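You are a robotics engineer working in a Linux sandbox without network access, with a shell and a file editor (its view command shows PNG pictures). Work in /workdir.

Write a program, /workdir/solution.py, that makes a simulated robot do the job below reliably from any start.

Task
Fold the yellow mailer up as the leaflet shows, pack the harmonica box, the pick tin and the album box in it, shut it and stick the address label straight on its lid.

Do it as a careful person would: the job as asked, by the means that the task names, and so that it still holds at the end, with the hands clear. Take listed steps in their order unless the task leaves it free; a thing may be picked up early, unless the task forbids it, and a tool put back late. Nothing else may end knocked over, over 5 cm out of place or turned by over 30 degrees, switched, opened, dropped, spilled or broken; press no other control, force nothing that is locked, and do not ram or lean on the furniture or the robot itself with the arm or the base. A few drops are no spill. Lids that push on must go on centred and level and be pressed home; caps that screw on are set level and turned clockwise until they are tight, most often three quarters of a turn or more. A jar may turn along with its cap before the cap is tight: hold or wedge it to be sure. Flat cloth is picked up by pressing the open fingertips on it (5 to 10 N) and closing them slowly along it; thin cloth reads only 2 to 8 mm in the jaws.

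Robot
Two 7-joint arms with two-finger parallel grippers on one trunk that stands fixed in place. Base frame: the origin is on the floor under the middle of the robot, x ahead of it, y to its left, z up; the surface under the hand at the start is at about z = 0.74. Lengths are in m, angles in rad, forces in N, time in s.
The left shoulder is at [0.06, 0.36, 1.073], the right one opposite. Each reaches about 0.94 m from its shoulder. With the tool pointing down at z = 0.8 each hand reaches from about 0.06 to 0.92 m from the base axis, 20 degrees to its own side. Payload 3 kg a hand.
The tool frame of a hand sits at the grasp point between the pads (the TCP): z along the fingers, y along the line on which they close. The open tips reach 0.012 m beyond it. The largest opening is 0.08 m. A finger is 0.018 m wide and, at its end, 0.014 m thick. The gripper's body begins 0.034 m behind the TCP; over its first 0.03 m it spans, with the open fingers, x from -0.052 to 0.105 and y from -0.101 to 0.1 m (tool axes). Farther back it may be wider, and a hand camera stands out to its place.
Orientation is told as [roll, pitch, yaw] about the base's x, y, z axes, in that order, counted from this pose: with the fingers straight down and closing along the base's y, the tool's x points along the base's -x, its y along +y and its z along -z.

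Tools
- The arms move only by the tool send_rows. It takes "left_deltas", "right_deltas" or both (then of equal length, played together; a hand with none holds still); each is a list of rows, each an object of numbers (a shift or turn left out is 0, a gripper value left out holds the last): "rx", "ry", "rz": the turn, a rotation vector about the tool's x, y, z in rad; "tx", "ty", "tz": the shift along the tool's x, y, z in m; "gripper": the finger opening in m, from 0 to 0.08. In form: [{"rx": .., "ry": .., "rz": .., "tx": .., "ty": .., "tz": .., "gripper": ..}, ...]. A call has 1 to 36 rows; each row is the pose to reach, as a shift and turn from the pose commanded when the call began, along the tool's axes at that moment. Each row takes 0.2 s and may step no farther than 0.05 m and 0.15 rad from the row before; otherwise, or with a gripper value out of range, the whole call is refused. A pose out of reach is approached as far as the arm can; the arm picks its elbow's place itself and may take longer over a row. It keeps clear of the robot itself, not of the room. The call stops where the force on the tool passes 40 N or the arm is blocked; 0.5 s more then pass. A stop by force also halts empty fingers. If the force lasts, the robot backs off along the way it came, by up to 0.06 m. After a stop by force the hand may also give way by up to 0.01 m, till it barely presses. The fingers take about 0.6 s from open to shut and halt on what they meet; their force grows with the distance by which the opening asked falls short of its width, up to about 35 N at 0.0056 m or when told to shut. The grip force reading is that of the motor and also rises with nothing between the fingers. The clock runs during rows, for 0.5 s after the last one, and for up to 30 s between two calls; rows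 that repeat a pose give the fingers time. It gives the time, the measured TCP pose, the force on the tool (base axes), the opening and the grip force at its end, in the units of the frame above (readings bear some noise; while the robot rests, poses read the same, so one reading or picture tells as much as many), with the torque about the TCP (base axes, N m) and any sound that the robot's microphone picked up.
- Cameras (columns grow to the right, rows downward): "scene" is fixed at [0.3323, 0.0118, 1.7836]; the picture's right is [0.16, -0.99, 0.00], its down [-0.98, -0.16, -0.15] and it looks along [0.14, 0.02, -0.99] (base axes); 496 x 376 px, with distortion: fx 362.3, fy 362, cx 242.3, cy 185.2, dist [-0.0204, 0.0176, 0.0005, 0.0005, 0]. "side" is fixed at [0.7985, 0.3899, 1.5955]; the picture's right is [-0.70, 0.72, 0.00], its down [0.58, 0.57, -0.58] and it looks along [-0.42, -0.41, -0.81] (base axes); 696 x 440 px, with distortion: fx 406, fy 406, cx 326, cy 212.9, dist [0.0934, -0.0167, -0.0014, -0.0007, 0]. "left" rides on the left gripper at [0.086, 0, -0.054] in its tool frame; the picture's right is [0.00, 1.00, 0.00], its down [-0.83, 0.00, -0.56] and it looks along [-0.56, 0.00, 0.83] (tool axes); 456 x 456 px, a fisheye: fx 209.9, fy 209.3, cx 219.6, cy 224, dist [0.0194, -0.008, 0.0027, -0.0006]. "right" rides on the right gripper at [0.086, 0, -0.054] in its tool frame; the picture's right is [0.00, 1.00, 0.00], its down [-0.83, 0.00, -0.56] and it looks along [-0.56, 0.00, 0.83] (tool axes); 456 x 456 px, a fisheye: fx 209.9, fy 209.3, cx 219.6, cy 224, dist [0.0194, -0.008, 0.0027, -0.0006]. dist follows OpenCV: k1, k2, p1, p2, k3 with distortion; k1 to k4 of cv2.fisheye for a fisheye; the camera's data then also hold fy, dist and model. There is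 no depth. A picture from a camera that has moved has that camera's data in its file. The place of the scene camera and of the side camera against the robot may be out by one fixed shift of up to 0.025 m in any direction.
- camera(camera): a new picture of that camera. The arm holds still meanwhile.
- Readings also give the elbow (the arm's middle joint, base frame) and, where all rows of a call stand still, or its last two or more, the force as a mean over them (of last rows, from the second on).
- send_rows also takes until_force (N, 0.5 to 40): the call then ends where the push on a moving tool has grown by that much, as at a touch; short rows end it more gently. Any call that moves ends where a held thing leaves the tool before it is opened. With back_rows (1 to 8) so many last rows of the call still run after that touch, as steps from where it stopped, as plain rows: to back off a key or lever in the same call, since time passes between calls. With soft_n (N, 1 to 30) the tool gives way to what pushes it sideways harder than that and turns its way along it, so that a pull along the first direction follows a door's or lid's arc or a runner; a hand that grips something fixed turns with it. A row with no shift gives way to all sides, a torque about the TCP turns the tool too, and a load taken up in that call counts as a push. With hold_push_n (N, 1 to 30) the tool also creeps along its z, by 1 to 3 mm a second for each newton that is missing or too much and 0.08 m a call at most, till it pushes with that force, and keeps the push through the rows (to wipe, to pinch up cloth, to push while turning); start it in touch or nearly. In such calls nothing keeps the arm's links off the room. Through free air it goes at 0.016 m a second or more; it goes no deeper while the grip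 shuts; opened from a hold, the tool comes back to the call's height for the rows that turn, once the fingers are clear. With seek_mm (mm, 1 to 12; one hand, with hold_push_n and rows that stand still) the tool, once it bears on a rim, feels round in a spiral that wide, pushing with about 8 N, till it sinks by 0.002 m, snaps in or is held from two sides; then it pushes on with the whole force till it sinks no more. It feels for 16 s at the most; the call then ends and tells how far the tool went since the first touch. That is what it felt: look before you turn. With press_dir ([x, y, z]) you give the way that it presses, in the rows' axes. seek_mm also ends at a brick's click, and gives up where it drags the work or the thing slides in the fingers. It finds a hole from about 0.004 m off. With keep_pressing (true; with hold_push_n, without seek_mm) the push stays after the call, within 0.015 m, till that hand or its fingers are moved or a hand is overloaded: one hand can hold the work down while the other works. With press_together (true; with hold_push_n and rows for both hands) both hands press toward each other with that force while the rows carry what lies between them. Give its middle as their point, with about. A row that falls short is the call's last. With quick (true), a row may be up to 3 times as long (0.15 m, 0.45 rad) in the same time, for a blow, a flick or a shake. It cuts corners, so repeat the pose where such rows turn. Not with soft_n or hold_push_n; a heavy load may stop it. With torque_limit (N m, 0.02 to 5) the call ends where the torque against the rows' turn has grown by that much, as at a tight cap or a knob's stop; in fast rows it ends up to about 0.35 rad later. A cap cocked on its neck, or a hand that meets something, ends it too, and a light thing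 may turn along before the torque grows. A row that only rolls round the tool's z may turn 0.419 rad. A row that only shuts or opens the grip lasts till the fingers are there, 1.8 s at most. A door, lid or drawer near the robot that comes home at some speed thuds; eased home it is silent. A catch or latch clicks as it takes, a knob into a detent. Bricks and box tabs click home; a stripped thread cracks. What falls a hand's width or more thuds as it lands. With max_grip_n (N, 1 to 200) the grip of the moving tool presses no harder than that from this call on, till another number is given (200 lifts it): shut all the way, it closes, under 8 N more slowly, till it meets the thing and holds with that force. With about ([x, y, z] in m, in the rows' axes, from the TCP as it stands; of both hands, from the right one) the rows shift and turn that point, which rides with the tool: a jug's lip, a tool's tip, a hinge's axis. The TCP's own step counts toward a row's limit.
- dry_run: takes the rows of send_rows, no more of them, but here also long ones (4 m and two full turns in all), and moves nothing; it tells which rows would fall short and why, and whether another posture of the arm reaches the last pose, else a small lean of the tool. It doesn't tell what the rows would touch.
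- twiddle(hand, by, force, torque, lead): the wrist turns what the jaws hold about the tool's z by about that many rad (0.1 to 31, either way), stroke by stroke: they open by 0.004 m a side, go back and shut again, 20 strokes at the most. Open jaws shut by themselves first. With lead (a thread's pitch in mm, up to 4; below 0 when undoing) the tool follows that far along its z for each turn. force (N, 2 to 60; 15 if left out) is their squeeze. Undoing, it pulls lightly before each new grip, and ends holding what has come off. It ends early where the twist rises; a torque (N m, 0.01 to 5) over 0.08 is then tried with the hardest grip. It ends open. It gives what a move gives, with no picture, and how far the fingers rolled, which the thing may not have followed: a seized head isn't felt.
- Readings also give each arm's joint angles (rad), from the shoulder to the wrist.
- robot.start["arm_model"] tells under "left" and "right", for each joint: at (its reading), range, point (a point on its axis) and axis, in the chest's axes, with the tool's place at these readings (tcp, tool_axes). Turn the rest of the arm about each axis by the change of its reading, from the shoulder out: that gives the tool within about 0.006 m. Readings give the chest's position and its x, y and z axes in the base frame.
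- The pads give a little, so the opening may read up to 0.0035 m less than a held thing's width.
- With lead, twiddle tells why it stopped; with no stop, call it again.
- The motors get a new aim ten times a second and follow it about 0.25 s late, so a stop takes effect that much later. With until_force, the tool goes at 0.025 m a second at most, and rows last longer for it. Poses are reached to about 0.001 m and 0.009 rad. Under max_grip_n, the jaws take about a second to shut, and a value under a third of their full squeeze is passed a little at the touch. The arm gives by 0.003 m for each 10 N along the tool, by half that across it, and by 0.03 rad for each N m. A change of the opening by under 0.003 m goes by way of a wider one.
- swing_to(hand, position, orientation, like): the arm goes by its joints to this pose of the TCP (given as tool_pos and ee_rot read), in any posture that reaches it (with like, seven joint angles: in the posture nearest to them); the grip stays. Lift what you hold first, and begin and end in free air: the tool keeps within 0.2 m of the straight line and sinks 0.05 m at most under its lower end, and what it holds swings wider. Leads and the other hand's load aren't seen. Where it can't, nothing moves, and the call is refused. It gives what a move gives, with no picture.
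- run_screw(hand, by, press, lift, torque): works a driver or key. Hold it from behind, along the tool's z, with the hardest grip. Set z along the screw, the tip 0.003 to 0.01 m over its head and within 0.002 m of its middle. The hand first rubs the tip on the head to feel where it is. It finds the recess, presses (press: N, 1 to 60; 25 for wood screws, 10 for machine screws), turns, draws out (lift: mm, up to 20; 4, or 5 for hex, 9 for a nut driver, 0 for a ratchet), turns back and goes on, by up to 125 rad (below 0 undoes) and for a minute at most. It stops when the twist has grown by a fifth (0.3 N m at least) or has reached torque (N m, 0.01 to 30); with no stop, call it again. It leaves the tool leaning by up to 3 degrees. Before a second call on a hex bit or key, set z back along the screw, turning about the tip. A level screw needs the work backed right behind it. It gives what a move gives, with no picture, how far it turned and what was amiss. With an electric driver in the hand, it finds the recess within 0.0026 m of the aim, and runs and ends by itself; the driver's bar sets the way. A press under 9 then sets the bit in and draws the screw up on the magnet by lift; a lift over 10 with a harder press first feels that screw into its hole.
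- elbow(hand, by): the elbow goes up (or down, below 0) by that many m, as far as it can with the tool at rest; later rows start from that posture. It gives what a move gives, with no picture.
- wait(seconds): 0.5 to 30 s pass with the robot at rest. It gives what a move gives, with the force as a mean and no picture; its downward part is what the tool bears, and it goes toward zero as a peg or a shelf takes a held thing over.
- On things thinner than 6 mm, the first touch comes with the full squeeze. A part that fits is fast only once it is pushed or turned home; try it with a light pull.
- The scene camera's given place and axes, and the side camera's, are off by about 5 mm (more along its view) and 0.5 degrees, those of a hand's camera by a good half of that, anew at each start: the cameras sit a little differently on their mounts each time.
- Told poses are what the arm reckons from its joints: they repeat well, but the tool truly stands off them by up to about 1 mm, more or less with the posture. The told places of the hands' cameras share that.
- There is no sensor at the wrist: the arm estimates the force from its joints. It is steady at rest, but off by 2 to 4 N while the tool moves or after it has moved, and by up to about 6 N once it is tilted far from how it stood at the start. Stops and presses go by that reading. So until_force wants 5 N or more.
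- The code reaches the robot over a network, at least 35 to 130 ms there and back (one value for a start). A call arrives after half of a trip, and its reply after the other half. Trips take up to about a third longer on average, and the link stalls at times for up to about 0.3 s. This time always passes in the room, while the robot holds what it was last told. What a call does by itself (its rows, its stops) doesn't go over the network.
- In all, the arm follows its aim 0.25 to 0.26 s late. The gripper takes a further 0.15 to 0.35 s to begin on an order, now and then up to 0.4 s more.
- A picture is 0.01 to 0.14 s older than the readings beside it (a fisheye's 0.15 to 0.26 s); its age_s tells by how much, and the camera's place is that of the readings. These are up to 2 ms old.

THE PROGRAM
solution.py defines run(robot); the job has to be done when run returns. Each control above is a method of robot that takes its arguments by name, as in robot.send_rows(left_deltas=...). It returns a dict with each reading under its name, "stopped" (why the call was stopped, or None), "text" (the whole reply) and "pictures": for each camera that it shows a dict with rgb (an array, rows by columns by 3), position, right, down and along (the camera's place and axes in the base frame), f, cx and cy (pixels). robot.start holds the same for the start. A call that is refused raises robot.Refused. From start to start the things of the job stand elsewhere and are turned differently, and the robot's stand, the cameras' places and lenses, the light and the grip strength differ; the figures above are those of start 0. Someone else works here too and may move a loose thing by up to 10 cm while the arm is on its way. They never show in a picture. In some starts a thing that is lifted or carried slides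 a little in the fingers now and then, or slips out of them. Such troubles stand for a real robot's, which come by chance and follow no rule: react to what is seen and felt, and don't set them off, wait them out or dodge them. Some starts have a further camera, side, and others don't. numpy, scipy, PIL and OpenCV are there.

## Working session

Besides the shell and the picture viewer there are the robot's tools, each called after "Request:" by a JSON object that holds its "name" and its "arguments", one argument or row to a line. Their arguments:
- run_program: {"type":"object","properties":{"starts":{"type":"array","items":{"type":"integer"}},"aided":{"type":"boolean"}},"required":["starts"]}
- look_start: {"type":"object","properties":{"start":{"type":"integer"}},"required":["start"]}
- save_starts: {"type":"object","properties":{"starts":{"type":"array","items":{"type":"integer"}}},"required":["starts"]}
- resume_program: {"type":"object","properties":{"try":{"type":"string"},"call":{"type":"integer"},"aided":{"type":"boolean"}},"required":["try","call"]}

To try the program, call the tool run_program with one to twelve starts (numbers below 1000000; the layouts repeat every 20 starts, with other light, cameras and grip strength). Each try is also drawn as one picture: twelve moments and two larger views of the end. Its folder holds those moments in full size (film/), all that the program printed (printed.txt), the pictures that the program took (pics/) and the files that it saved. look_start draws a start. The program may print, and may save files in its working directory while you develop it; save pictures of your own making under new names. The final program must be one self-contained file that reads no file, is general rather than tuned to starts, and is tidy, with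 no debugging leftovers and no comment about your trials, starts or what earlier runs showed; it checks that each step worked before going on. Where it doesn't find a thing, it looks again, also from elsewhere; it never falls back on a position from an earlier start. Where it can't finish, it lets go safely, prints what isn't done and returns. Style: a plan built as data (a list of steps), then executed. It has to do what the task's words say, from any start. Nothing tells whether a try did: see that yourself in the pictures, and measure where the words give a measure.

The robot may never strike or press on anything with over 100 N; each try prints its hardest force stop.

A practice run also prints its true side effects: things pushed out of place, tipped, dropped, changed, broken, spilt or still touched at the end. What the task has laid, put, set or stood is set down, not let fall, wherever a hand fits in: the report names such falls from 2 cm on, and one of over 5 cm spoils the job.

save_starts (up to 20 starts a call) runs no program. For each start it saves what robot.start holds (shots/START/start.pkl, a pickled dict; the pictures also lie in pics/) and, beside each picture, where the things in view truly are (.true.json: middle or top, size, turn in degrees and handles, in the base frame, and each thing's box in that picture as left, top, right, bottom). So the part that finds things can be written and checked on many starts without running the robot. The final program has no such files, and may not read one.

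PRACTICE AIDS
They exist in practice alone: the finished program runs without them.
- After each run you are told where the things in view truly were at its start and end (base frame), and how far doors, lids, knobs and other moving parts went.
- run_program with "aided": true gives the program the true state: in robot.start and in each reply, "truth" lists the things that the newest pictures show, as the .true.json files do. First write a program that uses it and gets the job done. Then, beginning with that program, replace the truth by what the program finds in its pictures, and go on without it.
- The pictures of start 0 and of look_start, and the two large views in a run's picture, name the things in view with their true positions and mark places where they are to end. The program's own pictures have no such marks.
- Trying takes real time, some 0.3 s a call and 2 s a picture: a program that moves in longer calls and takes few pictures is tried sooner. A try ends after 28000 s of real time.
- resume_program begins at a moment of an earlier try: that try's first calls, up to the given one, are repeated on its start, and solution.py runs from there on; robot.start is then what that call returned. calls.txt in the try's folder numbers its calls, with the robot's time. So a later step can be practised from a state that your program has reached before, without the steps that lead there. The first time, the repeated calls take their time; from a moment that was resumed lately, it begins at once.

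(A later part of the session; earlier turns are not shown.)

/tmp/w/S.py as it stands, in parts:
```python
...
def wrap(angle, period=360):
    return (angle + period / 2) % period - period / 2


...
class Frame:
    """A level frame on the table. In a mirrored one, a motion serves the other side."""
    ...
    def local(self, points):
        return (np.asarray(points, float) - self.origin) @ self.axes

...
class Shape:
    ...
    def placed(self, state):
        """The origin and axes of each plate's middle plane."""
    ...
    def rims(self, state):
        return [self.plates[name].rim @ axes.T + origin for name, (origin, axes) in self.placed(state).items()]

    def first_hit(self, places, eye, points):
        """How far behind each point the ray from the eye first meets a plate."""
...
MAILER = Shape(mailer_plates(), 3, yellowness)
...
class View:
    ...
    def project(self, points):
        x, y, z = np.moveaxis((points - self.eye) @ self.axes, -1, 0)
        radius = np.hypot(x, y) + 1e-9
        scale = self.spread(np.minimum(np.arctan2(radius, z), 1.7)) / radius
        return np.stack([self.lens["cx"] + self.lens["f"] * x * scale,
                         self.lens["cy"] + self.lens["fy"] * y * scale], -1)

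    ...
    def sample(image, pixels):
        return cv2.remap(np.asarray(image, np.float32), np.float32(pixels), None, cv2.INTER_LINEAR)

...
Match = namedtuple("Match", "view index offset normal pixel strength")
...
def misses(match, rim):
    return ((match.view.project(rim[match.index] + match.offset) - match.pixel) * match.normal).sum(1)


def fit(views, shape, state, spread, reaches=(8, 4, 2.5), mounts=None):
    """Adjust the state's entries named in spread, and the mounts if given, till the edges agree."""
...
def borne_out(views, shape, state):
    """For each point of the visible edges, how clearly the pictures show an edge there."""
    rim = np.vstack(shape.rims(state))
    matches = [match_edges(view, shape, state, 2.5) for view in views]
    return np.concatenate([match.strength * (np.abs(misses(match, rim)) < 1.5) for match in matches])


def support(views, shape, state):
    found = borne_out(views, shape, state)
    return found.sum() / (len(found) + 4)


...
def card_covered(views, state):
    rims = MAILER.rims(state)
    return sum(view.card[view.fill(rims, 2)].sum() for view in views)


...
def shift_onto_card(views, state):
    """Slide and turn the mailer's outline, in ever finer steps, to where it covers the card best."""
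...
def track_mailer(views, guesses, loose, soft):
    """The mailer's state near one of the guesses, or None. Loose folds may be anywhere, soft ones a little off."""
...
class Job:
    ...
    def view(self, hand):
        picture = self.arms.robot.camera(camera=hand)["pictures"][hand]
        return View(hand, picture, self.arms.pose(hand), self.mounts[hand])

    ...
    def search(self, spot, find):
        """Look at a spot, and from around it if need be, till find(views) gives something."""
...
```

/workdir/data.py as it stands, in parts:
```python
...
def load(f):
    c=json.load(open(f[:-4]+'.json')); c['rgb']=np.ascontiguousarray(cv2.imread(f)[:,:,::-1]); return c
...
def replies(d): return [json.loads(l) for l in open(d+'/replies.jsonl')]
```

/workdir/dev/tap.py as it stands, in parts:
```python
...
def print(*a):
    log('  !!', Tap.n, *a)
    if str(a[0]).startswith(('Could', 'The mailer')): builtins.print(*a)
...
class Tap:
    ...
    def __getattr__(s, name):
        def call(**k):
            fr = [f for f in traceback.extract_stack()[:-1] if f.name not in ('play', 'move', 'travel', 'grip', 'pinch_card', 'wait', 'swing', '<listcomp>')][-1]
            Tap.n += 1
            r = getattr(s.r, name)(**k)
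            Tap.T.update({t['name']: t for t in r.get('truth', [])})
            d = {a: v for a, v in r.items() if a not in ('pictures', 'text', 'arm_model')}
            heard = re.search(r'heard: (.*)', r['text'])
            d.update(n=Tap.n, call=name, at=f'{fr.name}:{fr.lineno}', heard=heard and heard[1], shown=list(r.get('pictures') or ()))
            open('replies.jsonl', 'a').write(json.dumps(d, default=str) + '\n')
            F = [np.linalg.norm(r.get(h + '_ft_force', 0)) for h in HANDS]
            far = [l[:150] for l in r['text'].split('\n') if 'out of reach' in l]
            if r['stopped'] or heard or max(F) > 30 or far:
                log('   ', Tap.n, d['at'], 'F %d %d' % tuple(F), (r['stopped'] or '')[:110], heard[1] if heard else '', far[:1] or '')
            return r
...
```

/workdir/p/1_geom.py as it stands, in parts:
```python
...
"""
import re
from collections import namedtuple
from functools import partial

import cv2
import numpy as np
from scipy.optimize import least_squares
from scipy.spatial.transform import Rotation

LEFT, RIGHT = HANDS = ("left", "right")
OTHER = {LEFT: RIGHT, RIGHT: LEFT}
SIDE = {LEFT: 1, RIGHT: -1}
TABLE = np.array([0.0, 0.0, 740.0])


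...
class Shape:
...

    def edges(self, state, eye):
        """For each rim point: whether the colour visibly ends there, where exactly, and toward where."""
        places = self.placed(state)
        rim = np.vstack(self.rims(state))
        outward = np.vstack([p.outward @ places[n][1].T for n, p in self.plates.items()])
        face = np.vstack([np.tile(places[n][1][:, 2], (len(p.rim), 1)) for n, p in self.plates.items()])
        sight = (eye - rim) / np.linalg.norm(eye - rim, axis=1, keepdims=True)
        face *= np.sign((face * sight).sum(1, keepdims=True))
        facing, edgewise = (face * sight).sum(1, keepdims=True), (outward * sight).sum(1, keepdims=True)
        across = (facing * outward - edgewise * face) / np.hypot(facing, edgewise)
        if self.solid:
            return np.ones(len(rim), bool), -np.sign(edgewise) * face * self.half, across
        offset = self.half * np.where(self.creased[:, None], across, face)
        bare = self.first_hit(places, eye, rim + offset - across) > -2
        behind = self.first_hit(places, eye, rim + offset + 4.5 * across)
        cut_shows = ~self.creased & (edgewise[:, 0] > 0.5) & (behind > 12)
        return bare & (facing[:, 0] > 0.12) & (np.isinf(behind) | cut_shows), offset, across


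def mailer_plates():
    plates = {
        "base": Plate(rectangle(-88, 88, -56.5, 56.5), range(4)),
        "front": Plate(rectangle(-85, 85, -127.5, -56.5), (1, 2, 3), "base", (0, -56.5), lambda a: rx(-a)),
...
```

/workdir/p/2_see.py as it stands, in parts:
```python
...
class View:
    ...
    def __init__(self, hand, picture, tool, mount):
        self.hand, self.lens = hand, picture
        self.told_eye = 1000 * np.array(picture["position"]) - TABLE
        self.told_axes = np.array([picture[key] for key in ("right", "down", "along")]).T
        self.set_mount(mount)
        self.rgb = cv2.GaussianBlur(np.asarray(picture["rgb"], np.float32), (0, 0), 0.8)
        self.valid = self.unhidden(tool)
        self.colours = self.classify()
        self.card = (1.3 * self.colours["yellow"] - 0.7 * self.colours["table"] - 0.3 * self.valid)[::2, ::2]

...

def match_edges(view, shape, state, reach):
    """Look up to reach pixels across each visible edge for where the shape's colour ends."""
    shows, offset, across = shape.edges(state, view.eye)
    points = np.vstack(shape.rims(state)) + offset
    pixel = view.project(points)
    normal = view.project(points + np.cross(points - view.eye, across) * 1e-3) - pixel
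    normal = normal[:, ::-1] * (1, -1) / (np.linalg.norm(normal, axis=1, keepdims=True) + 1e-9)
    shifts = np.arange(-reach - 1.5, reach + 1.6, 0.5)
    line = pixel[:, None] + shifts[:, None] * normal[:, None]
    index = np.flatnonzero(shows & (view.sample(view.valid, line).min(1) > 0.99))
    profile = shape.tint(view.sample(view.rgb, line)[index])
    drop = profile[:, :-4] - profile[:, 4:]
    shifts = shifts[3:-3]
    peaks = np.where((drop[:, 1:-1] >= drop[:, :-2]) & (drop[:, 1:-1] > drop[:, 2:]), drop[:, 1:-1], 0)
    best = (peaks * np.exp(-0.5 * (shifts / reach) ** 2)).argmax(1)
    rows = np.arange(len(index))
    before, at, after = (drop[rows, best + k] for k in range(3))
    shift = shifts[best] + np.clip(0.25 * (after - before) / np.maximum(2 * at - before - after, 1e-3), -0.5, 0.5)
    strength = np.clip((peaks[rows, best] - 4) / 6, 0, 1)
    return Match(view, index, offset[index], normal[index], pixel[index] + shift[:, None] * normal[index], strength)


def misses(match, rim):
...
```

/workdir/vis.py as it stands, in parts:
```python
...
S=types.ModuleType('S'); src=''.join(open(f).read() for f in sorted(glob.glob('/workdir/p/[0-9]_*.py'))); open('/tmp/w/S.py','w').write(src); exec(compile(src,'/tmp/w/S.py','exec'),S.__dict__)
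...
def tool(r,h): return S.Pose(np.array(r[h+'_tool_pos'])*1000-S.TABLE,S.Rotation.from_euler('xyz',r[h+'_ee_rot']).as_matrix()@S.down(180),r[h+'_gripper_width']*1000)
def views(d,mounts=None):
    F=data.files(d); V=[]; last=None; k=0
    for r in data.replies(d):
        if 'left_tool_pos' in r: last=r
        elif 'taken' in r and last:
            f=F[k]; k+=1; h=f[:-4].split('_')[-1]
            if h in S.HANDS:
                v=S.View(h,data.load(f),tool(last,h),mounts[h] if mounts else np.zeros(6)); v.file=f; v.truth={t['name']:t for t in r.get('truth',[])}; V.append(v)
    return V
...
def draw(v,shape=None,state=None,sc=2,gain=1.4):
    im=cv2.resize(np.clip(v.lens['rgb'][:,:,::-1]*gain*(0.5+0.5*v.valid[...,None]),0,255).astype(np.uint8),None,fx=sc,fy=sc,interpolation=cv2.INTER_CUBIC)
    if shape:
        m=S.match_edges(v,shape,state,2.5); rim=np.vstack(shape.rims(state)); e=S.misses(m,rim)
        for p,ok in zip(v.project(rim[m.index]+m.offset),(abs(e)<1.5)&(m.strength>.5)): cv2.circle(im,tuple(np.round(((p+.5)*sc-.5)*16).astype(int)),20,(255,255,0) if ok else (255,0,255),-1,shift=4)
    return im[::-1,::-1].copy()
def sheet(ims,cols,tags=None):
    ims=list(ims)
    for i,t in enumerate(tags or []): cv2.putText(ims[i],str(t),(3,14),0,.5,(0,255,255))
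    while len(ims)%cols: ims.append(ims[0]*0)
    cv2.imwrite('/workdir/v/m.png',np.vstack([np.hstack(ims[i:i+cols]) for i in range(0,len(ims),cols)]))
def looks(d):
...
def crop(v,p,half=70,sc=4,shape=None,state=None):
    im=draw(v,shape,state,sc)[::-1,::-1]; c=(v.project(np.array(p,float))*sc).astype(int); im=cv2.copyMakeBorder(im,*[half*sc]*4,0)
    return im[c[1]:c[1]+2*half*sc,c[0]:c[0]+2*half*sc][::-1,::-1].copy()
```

View /workdir/v/m.png

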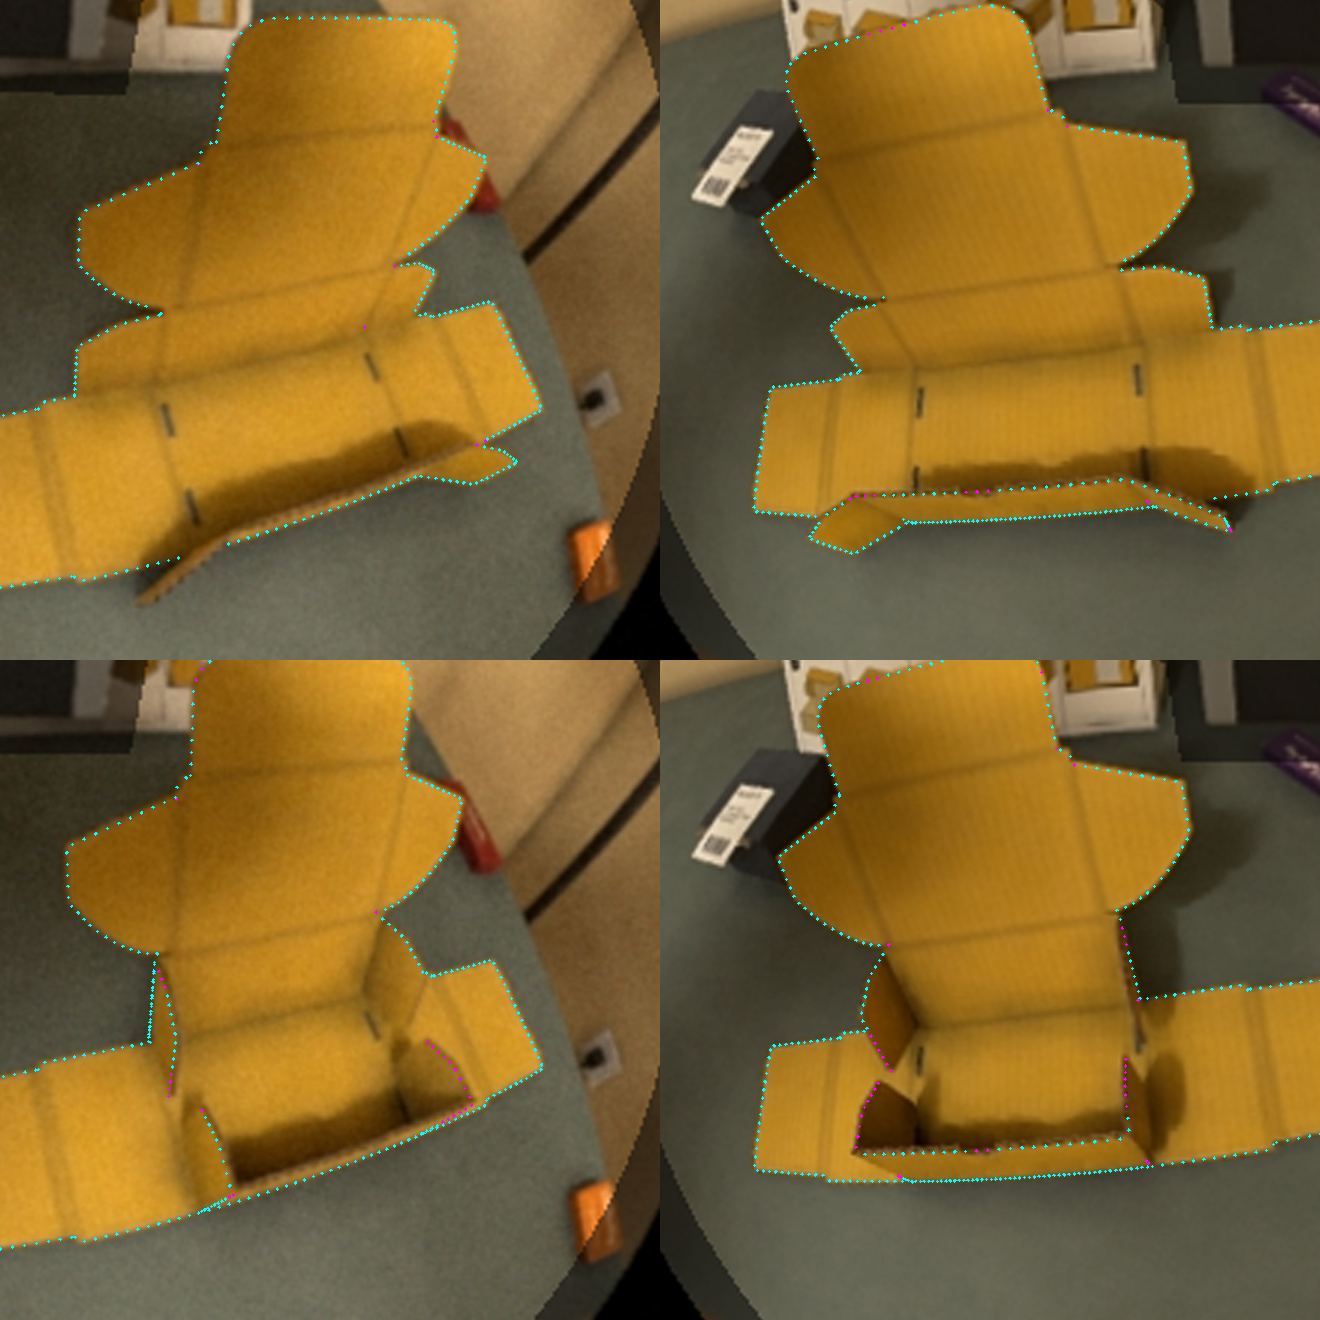

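```bash
cd /workdir && python3 - <<'EOF'
from vis import *
L=looks('runs/031_start3')
ims=[]
l=L[193]; t=l['true']
for v in l['views']():
    c=v.project(np.array((t['x']+10,t['y'],40.))).astype(int); h=70
    rgb=v.rgb[c[1]-h:c[1]+h,c[0]-h:c[0]+h][::-1,::-1]
    a=cv2.resize(np.clip(rgb[...,::-1]*1.4,0,255).astype(np.uint8),None,fx=4,fy=4,interpolation=cv2.INTER_CUBIC)
    r=(rgb[...,2]+3)/(rgb[...,1]+12); print(np.percentile(r,[10,50,90]))
    b=cv2.resize(np.clip((r-.15)*700,0,255).astype(np.uint8),None,fx=4,fy=4,interpolation=cv2.INTER_CUBIC)
    ims+=[a,np.dstack([b]*3)]
sheet(ims,2)
EOF
```

```text
[0.2  0.28 0.73]
[0.16 0.27 0.73]
```

View /workdir/v/m.png

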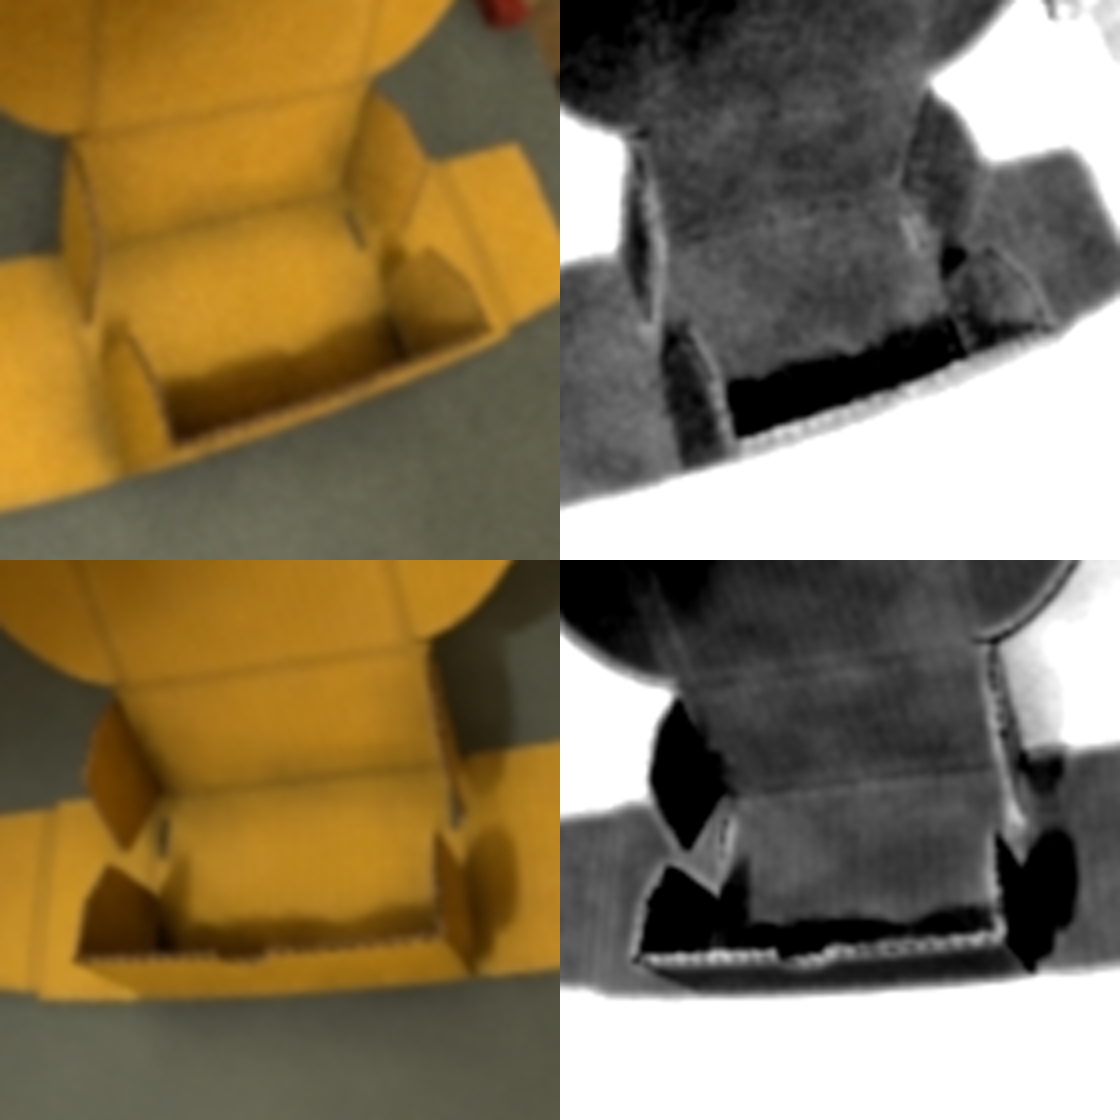

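```bash
cd /workdir && cat > rd.py <<'EOF'
"rd.py run from to [x y yaw] : fingertip readings"
import sys; from vis import *
d='runs/'+sys.argv[1]; F=S.Frame(*map(float,sys.argv[4:7])) if len(sys.argv)>4 else S.WORLD
np.set_printoptions(precision=1); old={}
for r in data.replies(d):
    if int(sys.argv[2])<=r['n']<=int(sys.argv[3]) and 'left_tool_pos' in r:
        o=''
        for h in S.HANDS:
            t=tool(r,h); s='%s%s g%.1f F%s '%(h[0],F.local(t.point+12*t.axes[:,2]),t.opening,np.round(np.array(r[h+'_ft_force'])@F.axes).astype(int))
            if h not in old or np.abs(old[h]-np.r_[t.point,t.opening]).max()>.3: o+=s
            old[h]=np.r_[t.point,t.opening]
        print(r['n'],r['at'],'t%.0f'%r['time_s'],' '.join(o.split()),'STOP' if r['stopped'] else '',r['heard'] or '')
EOF
python3 rd.py 031_start0 67 108; echo; python3 rd.py 031_start3 67 84
```

```text
67 slide_blank:849 t122 l[421.2 248.3 12.4] g0.0 F[0 0 2] r[550.4 -90.4 12.5] g0.0 F[1 3 0]  
68 slide_blank:850 t124 l[421.7 247.9 1.1] g0.0 F[ 0 -1 0] r[550.4 -90.6 0.3] g0.0 F[ 1 1 -2] STOP 
69 let_go:1331 t125 l[421.7 248.1 1.1] g24.0 F[ 0 -1 0]  
70 let_go:1332 t127 l[421.8 247.9 51.4] g24.0 F[1 0 0]  
71 let_go:1331 t129 r[550.4 -90.5 0.4] g24.0 F[ 1 2 -2]  
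72 let_go:1332 t130 r[550.8 -90.7 50.4] g24.0 F[ 1 0 -2]  
73 rise:749 t132 l[421.5 249.1 320.2] g24.0 F[1 0 0] r[551.1 -90.5 320.2] g24.0 F[ 1 1 -2]  
74 watch:759 t134 l[421.5 248.6 320.2] g24.0 F[2 1 0] r[ 415.9 -123. 319.5] g24.0 F[1 0 0]  
75 watch:759 t135 l[415.8 236.7 320.2] g24.0 F[0 1 0] r[ 415.9 -123.4 319.8] g24.0 F[2 0 0]  
76 watch:760 t136 l[415.8 237. 320.2] g0.0 F[0 0 1] r[ 415.9 -123.2 319.9] g0.0 F[ 1 1 -1]  
79 slide_blank:849 t140 l[419.5 249.3 11.9] g0.0 F[2 0 2] r[549.8 -88.7 12.7] g0.0 F[0 0 0]  
80 slide_blank:850 t142 l[421.1 238.2 0.6] g0.0 F[0 1 0] r[548.7 -78.2 0.4] g0.0 F[ 1 -2 1]  
81 slide_blank:852 t146 l[419.1 118. 0.7] g0.0 F[2 0 0] r[ 569.3 -192.2 0.5] g2.2 F[1 0 0] STOP 
82 let_go:1331 t148 l[417.9 122.3 0.4] g22.0 F[-4 14 4] r[ 570.3 -194.3 0.5] g0.0 F[ 4 -9 -1]  
83 let_go:1332 t150 l[419.4 118.2 50.2] g23.8 F[ 1 1 -1] r[ 568.1 -190.1 0.4] g0.0 F[ 1 0 -1]  
84 let_go:1331 t151 r[ 568.2 -190.3 0.4] g23.8 F[ 1 0 -1]  
85 let_go:1332 t153 r[ 567.9 -190.9 50.5] g24.0 F[0 0 0]  
86 rise:749 t155 l[418.9 116.4 320.1] g24.0 F[1 0 0] r[ 567.9 -189.9 320.4] g24.0 F[ 1 1 -1]  
87 watch:759 t156 l[409.6 126.3 319.8] g24.0 F[0 0 0] r[ 568.1 -190.1 320. ] g24.0 F[ 1 1 -1]  
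88 watch:759 t157 l[409.7 125.9 319.8] g24.0 F[0 0 0] r[ 410.2 -233.7 319.7] g24.0 F[-1 1 0]  
89 watch:760 t159 l[409.6 125.9 319.9] g0.0 F[ 0 -1 1] r[ 409.8 -233.9 319.8] g0.0 F[-1 1 -1]  
92 slide_blank:849 t163 l[413. 128.8 12.4] g0.0 F[ 1 -1 1] r[ 580.2 -191. 12.7] g0.0 F[-1 2 1]  
93 slide_blank:850 t165 l[414.7 117.8 0.5] g0.0 F[0 0 1] r[ 579.3 -179.7 0.6] g0.0 F[0 0 0]  
94 slide_blank:852 t171 l[313. 48.9 0.8] g0.0 F[1 0 0] r[606.5 -96.5 0.7] g0.0 F[0 0 1]  
95 slide_blank:853 t173 l[307.2 54.4 20. ] g0.0 F[1 0 1] r[ 612. -103.2 19.6] g0.0 F[0 0 1]  
96 rise:749 t175 l[307.1 54.6 319.9] g0.0 F[ 0 0 -1] r[ 612. -102. 320.1] g0.0 F[2 3 0]  
97 watch:759 t177 l[307.4 54.7 319.8] g0.0 F[1 1 1] r[ 409.8 -234.3 319.8] g0.0 F[2 4 0]  
98 watch:759 t179 l[410.5 126.1 319.4] g0.0 F[ 0 0 -1] r[ 410. -234. 319.9] g0.0 F[2 2 0]  
99 watch:760 t180 l[410.1 125.7 319.7] g0.0 F[0 0 0]  
102 raise_front_wall:873 t185 l[460.9 120.5 27.3] g40.0 F[1 0 1] r[460.1 -63.8 32.9] g69.7 F[0 2 2]  
103 raise_front_wall:874 t187 l[460.6 120.6 4.6] g40.0 F[1 0 2] r[459.7 -64.6 11.3] g69.7 F[0 2 1]  
104 raise_front_wall:875 t189 l[460.4 120.5 0.2] g40.0 F[1 0 6] r[459.5 -64.5 6.6] g69.7 F[-3 1 17]  
105 raise_front_wall:877 t191 l[460.7 114. 0.3] g39.8 F[0 9 3]  
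106 raise_front_wall:879 t193 l[461.1 113.1 5.9] g40.3 F[4 8 0] r[460.1 -65.1 6.6] g69.7 F[-3 -1 17]  
107 raise_front_wall:880 t194 l[459.4 112.5 5.4] g39.8 F[ 2 10 1] r[460.1 -65.4 6.6] g69.7 F[-3 -2 17]  
108 raise_front_wall:881 t196 l[461.3 105. 19.8] g40.0 F[ 0 12 0] r[461.3 -67.4 6.9] g69.7 F[-2 -6 21]  

67 slide_blank:849 t128 l[544. 153.4 12. ] g0.0 F[ 1 0 -1] r[ 486.5 -204.9 11.7] g0.0 F[ 1 0 -1]  
68 slide_blank:850 t131 l[546.8 141.5 0.9] g0.0 F[0 0 0] r[ 485.7 -194.3 0.7] g0.0 F[ 1 -2 0]  
69 slide_blank:852 t138 l[621.6 72.6 0.8] g0.0 F[1 1 0] r[329. -72.4 0.5] g0.0 F[-1 -1 0]  
70 slide_blank:853 t140 l[628.5 78.6 20.5] g0.0 F[ 1 -1 -1] r[323.5 -78.7 19.8] g0.0 F[ 1 -1 -2]  
71 rise:749 t142 l[628. 78.3 319.9] g0.0 F[ 2 0 -1] r[323.4 -78.6 319.9] g0.0 F[1 0 0]  
72 watch:759 t144 r[ 426.2 -210.1 320.1] g0.0 F[0 1 0]  
73 watch:759 t146 l[425.5 149.9 320.4] g0.0 F[ 2 -1 0] r[ 426. -209.6 320.1] g0.0 F[1 0 0]  
74 watch:760 t147   
77 raise_front_wall:873 t152 l[476.5 144.8 27.4] g40.0 F[ 0 1 -1] r[475.7 -41. 32.6] g70.0 F[ 0 -1 1]  
78 raise_front_wall:874 t154 l[476.4 144.5 5.4] g40.0 F[2 0 2] r[475.9 -40.1 11.3] g70.0 F[ 0 -2 0]  
79 raise_front_wall:875 t156 l[475.8 144.5 0.3] g40.0 F[3 0 3] r[475.8 -40.4 5.6] g70.0 F[-4 -3 16]  
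80 raise_front_wall:877 t158 l[477.1 137.9 0.6] g40.0 F[2 9 0] r[475.9 -40.9 5.7] g70.0 F[-3 -4 16]  
81 raise_front_wall:879 t160 l[477.6 137. 6. ] g40.0 F[ 4 6 -2]  
82 raise_front_wall:880 t161 l[474.9 135.8 5.6] g39.8 F[ 4 9 -1] r[476.2 -41.7 5.9] g70.0 F[-5 -6 15]  
83 raise_front_wall:881 t163 l[477.2 128.9 19.8] g40.2 F[ 1 13 -2] r[477.4 -43.9 6.1] g70.0 F[ -3 -12 16]  
84 raise_front_wall:882 t168 l[475.9 28.6 42.4] g40.0 F[1 4 0] r[477.5 -43.7 5.7] g70.0 F[ 0 -8 15]  
```

```bash
cd /workdir
cat /tmp/w/v7.py; ls /tmp/w/*.pkl; python3 -c "
import pickle;d=pickle.load(open('/tmp/w/seen.pkl','rb'));print(type(d),[type(x) for x in d[0]])"
```

```text
import sys,time,pickle; sys.path.insert(0,'/workdir')
from vis import *
cal=pickle.load(open('/tmp/w/cal.pkl','rb')); ims=[]; out={}
try: seen=pickle.load(open('/tmp/w/seen.pkl','rb'))
except: seen={}
for s in range(20):
    M,st=cal[s]
    if s not in seen:
        V=views(data.run(s),M)[:6]; tb=S.find_table(V); it={n:S.find_item(V,n,tb) for n in S.ITEMS}; lb=S.find_label(V); seen[s]=tb,it,lb,S.find_obstacles(V,tb,st,it,lb)
    tb,it,lb,ob=seen[s]; it=dict(it); it0=dict(it)
    St={k:S.place_station(v,tb,ob) for k,v in S.STATIONS.items()}
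    route=S.ground(S.BLANK,S.blank_route(S.Frame.of(st),St['walls']),15); work=S.work_ground(St); taken=route|work; o=[]
    for n in list(it)[::-1]:
        if (S.item_ground({n:it[n]},0)&taken).any():
            try: f=S.parking_place(n,tb,taken,ob,{k:v for k,v in it.items() if k!=n},St['sides'].world((250,0,0))[:2]); it[n]=dict(x=f.x,y=f.y,yaw=f.yaw)
            except S.Setback as e: o.append(n)
    print(s,[(int(f.x),int(f.y),f.yaw) for f in St.values()],[int((S.ground(S.STATIONS[k].room,[f])&ob).sum()) for k,f in St.items()],(route&ob).sum(),o); out[s]=(st,{k:(f.x,f.y,f.yaw) for k,f in St.items()},it0,it,lb)
    im=np.zeros((*tb.shape,3),np.uint8); im[tb>0]=70,90,70; im[route]+=np.uint8((0,30,50)); im[work]+=np.uint8((70,20,0)); im[S.ground(S.BLANK,[S.Frame.of(st)])]+=np.uint8((0,60,70)); im[ob]=255; im[S.item_ground(it0,0)]=0,0,130;im[S.item_ground(it,0)]=60,60,255
    ims.append(im[::-1,::-1][20:220,40:330].copy())
pickle.dump(seen,open('/tmp/w/seen.pkl','wb')); pickle.dump(out,open('/tmp/w/plans.pkl','wb')); sheet(ims,5,range(20))
/tmp/w/cal.pkl
/tmp/w/plans.pkl
/tmp/w/seen.pkl
<class 'dict'> [<class 'numpy.ndarray'>, <class 'dict'>, <class 'dict'>, <class 'numpy.ndarray'>]
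```

```bash
cd /workdir && python3 - <<'EOF'
import re
def sub(f,a,b,n=1):
    s=open(f).read(); assert s.count(a)>=1,(f,a); open(f,'w').write(s.replace(a,b) if n==0 else s.replace(a,b,n))
open('ed.py','w').write('''import re
def sub(f,a,b):
    f='/workdir/p/'+[x for x in __import__('os').listdir('/workdir/p') if x.startswith(str(f))][0] if isinstance(f,int) else f
    s=open(f).read(); assert s.count(a)==1,(f,s.count(a),a); open(f,'w').write(s.replace(a,b))
def fn(f,name,text):
    "replace a whole def (top level or method)"
    f='/workdir/p/'+[x for x in __import__('os').listdir('/workdir/p') if x.startswith(str(f))][0]
    s=open(f).read(); m=re.search(r'^( *)def %s\\(.*\\n(?:(?:\\1 .*)?\\n)*'%name,s,re.M); old=m[0].rstrip('\\n')
    new=text.strip('\\n'); s=s.replace(old,new) if new else s.replace(m[0],''); open(f,'w').write(s)
''')
from ed import *
fn(1,'block','')
fn(1,'edges','''
    def edges(self, state, eye):
        """For each rim point: whether it shows, where exactly, which way is out, and whether card lies behind it."""
        places = self.placed(state)
        rim = np.vstack(self.rims(state))
        outward = np.vstack([p.outward @ places[n][1].T for n, p in self.plates.items()])
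        face = np.vstack([np.tile(places[n][1][:, 2], (len(p.rim), 1)) for n, p in self.plates.items()])
        sight = (eye - rim) / np.linalg.norm(eye - rim, axis=1, keepdims=True)
        face *= np.sign((face * sight).sum(1, keepdims=True))
        facing, edgewise = (face * sight).sum(1, keepdims=True), (outward * sight).sum(1, keepdims=True)
        across = (facing * outward - edgewise * face) / np.hypot(facing, edgewise)
        if self.solid:
            return np.ones(len(rim), bool), -np.sign(edgewise) * face * self.half, across, np.zeros(len(rim), bool)
        offset = self.half * np.where(self.creased[:, None], across, face)
        bare = self.first_hit(places, eye, rim + offset - across) > -2
        behind = self.first_hit(places, eye, rim + offset + 4.5 * across)
        outline = bare & (facing[:, 0] > 0.12) & np.isinf(behind)
        beside = self.first_hit(places, eye, rim - 6 * across)
        cut = (~self.creased & (edgewise[:, 0] > 0.6) & np.isfinite(behind + beside) & (behind > 12)
               & (self.first_hit(places, eye, rim + outward) > -2))
        return outline | cut, offset * ~cut[:, None], across, cut
''')
fn(2,'match_edges','''
def match_edges(view, shape, state, reach):
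    """Look up to reach pixels across each visible edge for where the colour ends or the card's cut shows."""
    shows, offset, across, cut = shape.edges(state, view.eye)
    points = np.vstack(shape.rims(state)) + offset
    pixel = view.project(points)
    normal = view.project(points + np.cross(points - view.eye, across) * 1e-3) - pixel
    normal = normal[:, ::-1] * (1, -1) / (np.linalg.norm(normal, axis=1, keepdims=True) + 1e-9)
    shifts = np.arange(-reach - 1.5, reach + 1.6, 0.5)
    line = pixel[:, None] + shifts[:, None] * normal[:, None]
    index = np.flatnonzero(shows & (view.sample(view.valid, line).min(1) > 0.99))
    profile = shape.tint(view.sample(view.rgb, line))
    drop = np.where(cut[:, None], view.sample(view.cuts, line)[:, 2:-2], profile[:, :-4] - profile[:, 4:])[index]
    shifts = shifts[3:-3]
    peaks = np.where((drop[:, 1:-1] >= drop[:, :-2]) & (drop[:, 1:-1] > drop[:, 2:]), drop[:, 1:-1], 0)
    best = (peaks * np.exp(-0.5 * (shifts / reach) ** 2)).argmax(1)
    rows = np.arange(len(index))
    before, at, after = (drop[rows, best + k] for k in range(3))
    shift = shifts[best] + np.clip(0.25 * (after - before) / np.maximum(2 * at - before - after, 1e-3), -0.5, 0.5)
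    strength = np.clip((peaks[rows, best] - 4) / 6, 0, 1)
    return Match(view, index, offset[index], normal[index], pixel[index] + shift[:, None] * normal[index], strength)
''')
sub(2,'''        self.card = (1.3''','''        self.cuts = cv2.morphologyEx(200 * (self.rgb[..., 2] + 3) / (self.rgb[..., 1] + 12), cv2.MORPH_TOPHAT, np.ones((5, 5)))
        self.card = (1.3''')
EOF
cat > tl.py <<'EOF'
"tl.py runs.. : replay the tracker on recorded looks"
import sys,time; from vis import *
sh=lambda n:''.join(w[0] for w in n.split()) if ' ' in n else n
for d in sys.argv[1:]:
    o=[]
    for n,l in looks(d).items():
        V=l['views']()[:2]; b=l['before']; t=l['true']; p=l['place'] or (b['x'],b['y'],b['yaw']); t0=time.process_time()
        f=S.track_mailer(V,[{**b,**l['hoped'],**dict(zip(('x','y','yaw'),p))},b],l['hoped'],l['soft'])
        e=' '.join('%s%+.0f'%(sh(k),S.wrap(f.get(k,0)-v)) for k,v in t.items() if abs(S.wrap(f.get(k,0)-v))>(1.6 if k in('x','y','yaw') else 4)) if f else 'LOST'
        s=S.support(V,S.MAILER,f or t)
        if e or s<.8: o.append('%d: %.2f %s'%(n,s,e))
    print(d[5:],' | '.join(o))
EOF
python3 tl.py runs/031_start3 runs/031_start0
```

```text
031_start3 172: 0.95 lfe-99 | 193: 0.92 rfe+5 | 199: 0.90 lt-65 li+74 | 205: 0.89 lt-65 li+75 | 211: 0.89 lt-65 li+74 | 217: 0.89 lt-65 li+75
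031_start0 91: 0.93 rfe-31 | 173: 0.93 rfe+15 | 187: 0.96 lbe+4
```

```bash
cd /workdir && python3 - <<'EOF'
from vis import *
L=looks('runs/031_start3')
ims=[]
l=L[172]; t=l['true']; V=l['views']()
for name in ('left front ear','left back ear'):
    c0=S.card_covered(V,t); b0=S.borne_out(V,S.MAILER,t)
    print(name,t[name])
    for a in range(-36,130,10):
        s={**t,name:a}; b=S.borne_out(V,S.MAILER,s); print('  ',a,'%.0f'%(S.card_covered(V,s)-c0),'n',len(b)-len(b0),'sum %.1f'%(b.sum()-b0.sum()),end=';')
    print()
for v in V: ims.append(crop(v,(t['x']+10,t['y'],40),70,4,S.MAILER,t))
sheet(ims,2)
EOF
```

```text
left front ear 93.3
   -36 -106 n 7 sum -28.7;   -26 -75 n -15 sum -29.6;   -16 -37 n -19 sum -28.6;   -6 -5 n -17 sum -15.6;   4 0 n -6 sum -11.6;   14 0 n 1 sum -6.6;   24 0 n 0 sum -7.6;   34 0 n 2 sum -5.6;   44 0 n 2 sum -6.6;   54 0 n 1 sum -6.6;   64 0 n 0 sum -6.6;   74 0 n 0 sum -4.6;   84 0 n 0 sum -2.8;   94 0 n 0 sum 0.1;   104 0 n 4 sum -2.7;   114 0 n 6 sum -5.2;   124 0 n 5 sum -8.0;
left back ear 84.1
   -36 -205 n -1 sum -39.0;   -26 -205 n 2 sum -37.0;   -16 -217 n -5 sum -39.0;   -6 -209 n -21 sum -42.0;   4 -198 n -21 sum -42.6;   14 -182 n -26 sum -44.6;   24 -161 n -27 sum -43.9;   34 -127 n -29 sum -43.1;   44 -89 n -25 sum -38.7;   54 -63 n -23 sum -36.9;   64 -30 n -30 sum -35.0;   74 -10 n -17 sum -19.8;   84 -0 n 0 sum 0.0;   94 -3 n 4 sum -6.9;   104 -19 n 6 sum -8.1;   114 -35 n 6 sum -11.4;   124 -55 n -3 sum -11.2;
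```

View /workdir/v/m.png

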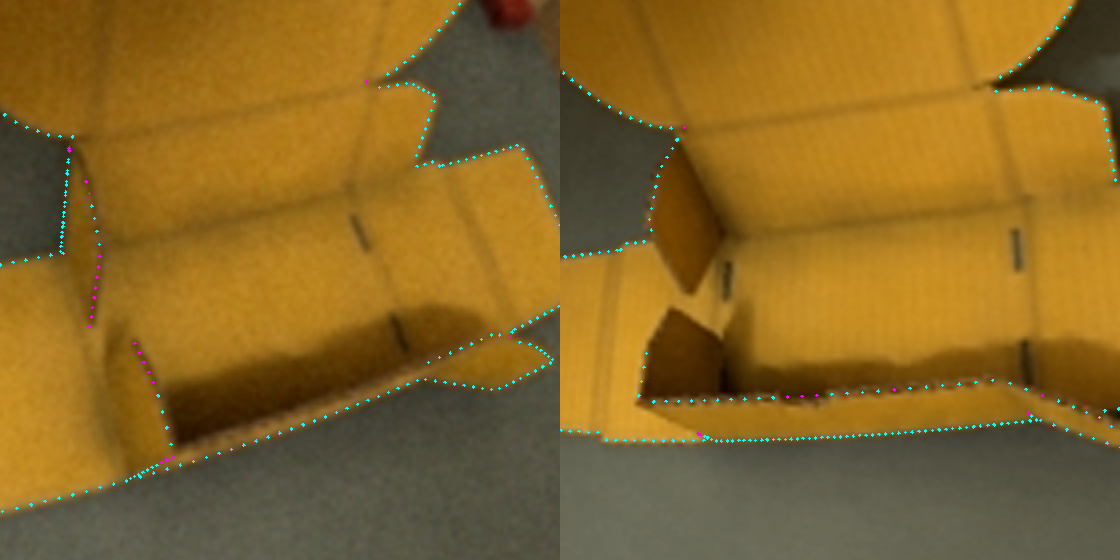

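```bash
cd /workdir && python3 - <<'EOF'
from vis import *
L=looks('runs/031_start3')
for n in (172,193):
  l=L[n]; t=l['true']; V=l['views']()
  for v in V:
    sh,_,_,cut=S.MAILER.edges(t,v.eye); m=S.match_edges(v,S.MAILER,t,4); rim=np.vstack(S.MAILER.rims(t)); e=S.misses(m,rim)
    names=np.concatenate([[k]*len(p.rim) for k,p in S.MAILER.plates.items()])[m.index]
    raw=v.sample(v.cuts,m.pixel[None])[0]
    for k in set(names[cut[m.index]]):
        q=(names==k)&cut[m.index]; print(n,v.hand,k,q.sum(),'err',np.round(np.percentile(e[q],[20,50,80]),1),'ridge',np.round(np.percentile(raw[q],[20,50,80]),1))
    print('noise',np.percentile(v.cuts[cv2.erode(np.uint8(v.colours['yellow']),np.ones((7,7)))>0],[50,90,99]))
EOF
```

```text
172 left left back ear 14 err [-2.1 -1.8 -1.3] ridge [ 8.9 11.2 13.6]
172 left left front ear 9 err [-2.2 -2.  -0.7] ridge [ 9.8 12.  20. ]
172 left front 7 err [-0.3 -0.1  0.6] ridge [12.2 16.5 20.7]
172 left right front ear 2 err [-1.6 -1.2 -0.8] ridge [ 8.3  9.3 10.2]
noise [0.76 3.37 9.11]
172 right left front ear 4 err [-1.  -0.9 -0.7] ridge [11.2 13.7 15.1]
172 right front 24 err [-0.2 -0.   0.6] ridge [14.8 22.9 28.1]
172 right right front ear 7 err [-0.   0.2  0.8] ridge [ 8.4 13.5 19.6]
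noise [ 0.28  2.1  13.83]
193 left left back ear 14 err [-2.  -1.7 -1.3] ridge [ 9.9 12.  13.8]
193 left left front ear 9 err [-2.3 -1.8 -0.4] ridge [ 8.2 12.3 18.1]
193 left right front ear 5 err [-1.9 -1.7 -0.6] ridge [5.3 7.1 7.3]
noise [0.66 3.07 8.01]
193 right right back ear 6 err [-1.  -0.8 -0.7] ridge [15.8 15.9 17.3]
193 right left front ear 4 err [-1.  -0.9 -0.8] ridge [12.3 13.2 14. ]
193 right front 24 err [-0.5 -0.3  0.1] ridge [15.9 23.4 28.2]
193 right right front ear 9 err [-1.2 -1.  -0.4] ridge [12.2 14.6 18. ]
noise [ 0.29  2.13 14.9 ]
```

```bash
cd /workdir && python3 - <<'EOF'
from ed import *
sub(1,"return outline | cut, offset * ~cut[:, None], across, cut","return outline | cut, np.where(cut[:, None], self.half * across, offset), across, cut")
fn(2,'track_mailer','''
def sweep_folds(views, state, names, score):
    """Set each of these folds to the angle that scores best, near ones preferred."""
    for name in names:
        angles = sorted(np.r_[state.get(name, 0), -72:145:5], key=lambda angle: abs(angle - state.get(name, 0)))
        scores = [score(views, {**state, name: angle}) - rank for rank, angle in enumerate(angles)]
        state = {**state, name: angles[np.argmax(scores)]}
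    return state


def track_mailer(views, guesses, loose, soft):
    """The mailer's state near one of the guesses, or None. Loose folds may be anywhere, soft ones a little off."""
    spread = {"x": 15, "y": 15, "yaw": 8, **dict.fromkeys(soft, 3), **dict.fromkeys(loose, 8)}
    states = []
    for guess in guesses:
        state = sweep_folds(views, shift_onto_card(views, guess), loose, card_covered)
        state = fit(views, MAILER, shift_onto_card(views, state), spread)
        states.append(fit(views, MAILER, sweep_folds(views, state, loose, agreement), spread, (4, 2.5)))
        if support(views, MAILER, states[-1]) > 0.85:
            return states[-1]
    best = max(states, key=partial(agreement, views))
    return best if support(views, MAILER, best) > 0.55 else None
''')
EOF
time python3 tl.py runs/031_start3 runs/031_start0
```

```text
031_start3 199: 0.92 lt-49 li+56 | 205: 0.92 lt-49 li+56 | 211: 0.92 lt-54 li+62 | 217: 0.92 lt-49 li+56
031_start0 91: 0.93 rfe-31 | 173: 0.93 rfe+15
real	0m49.473s
user	0m48.815s
sys	0m0.655s
```

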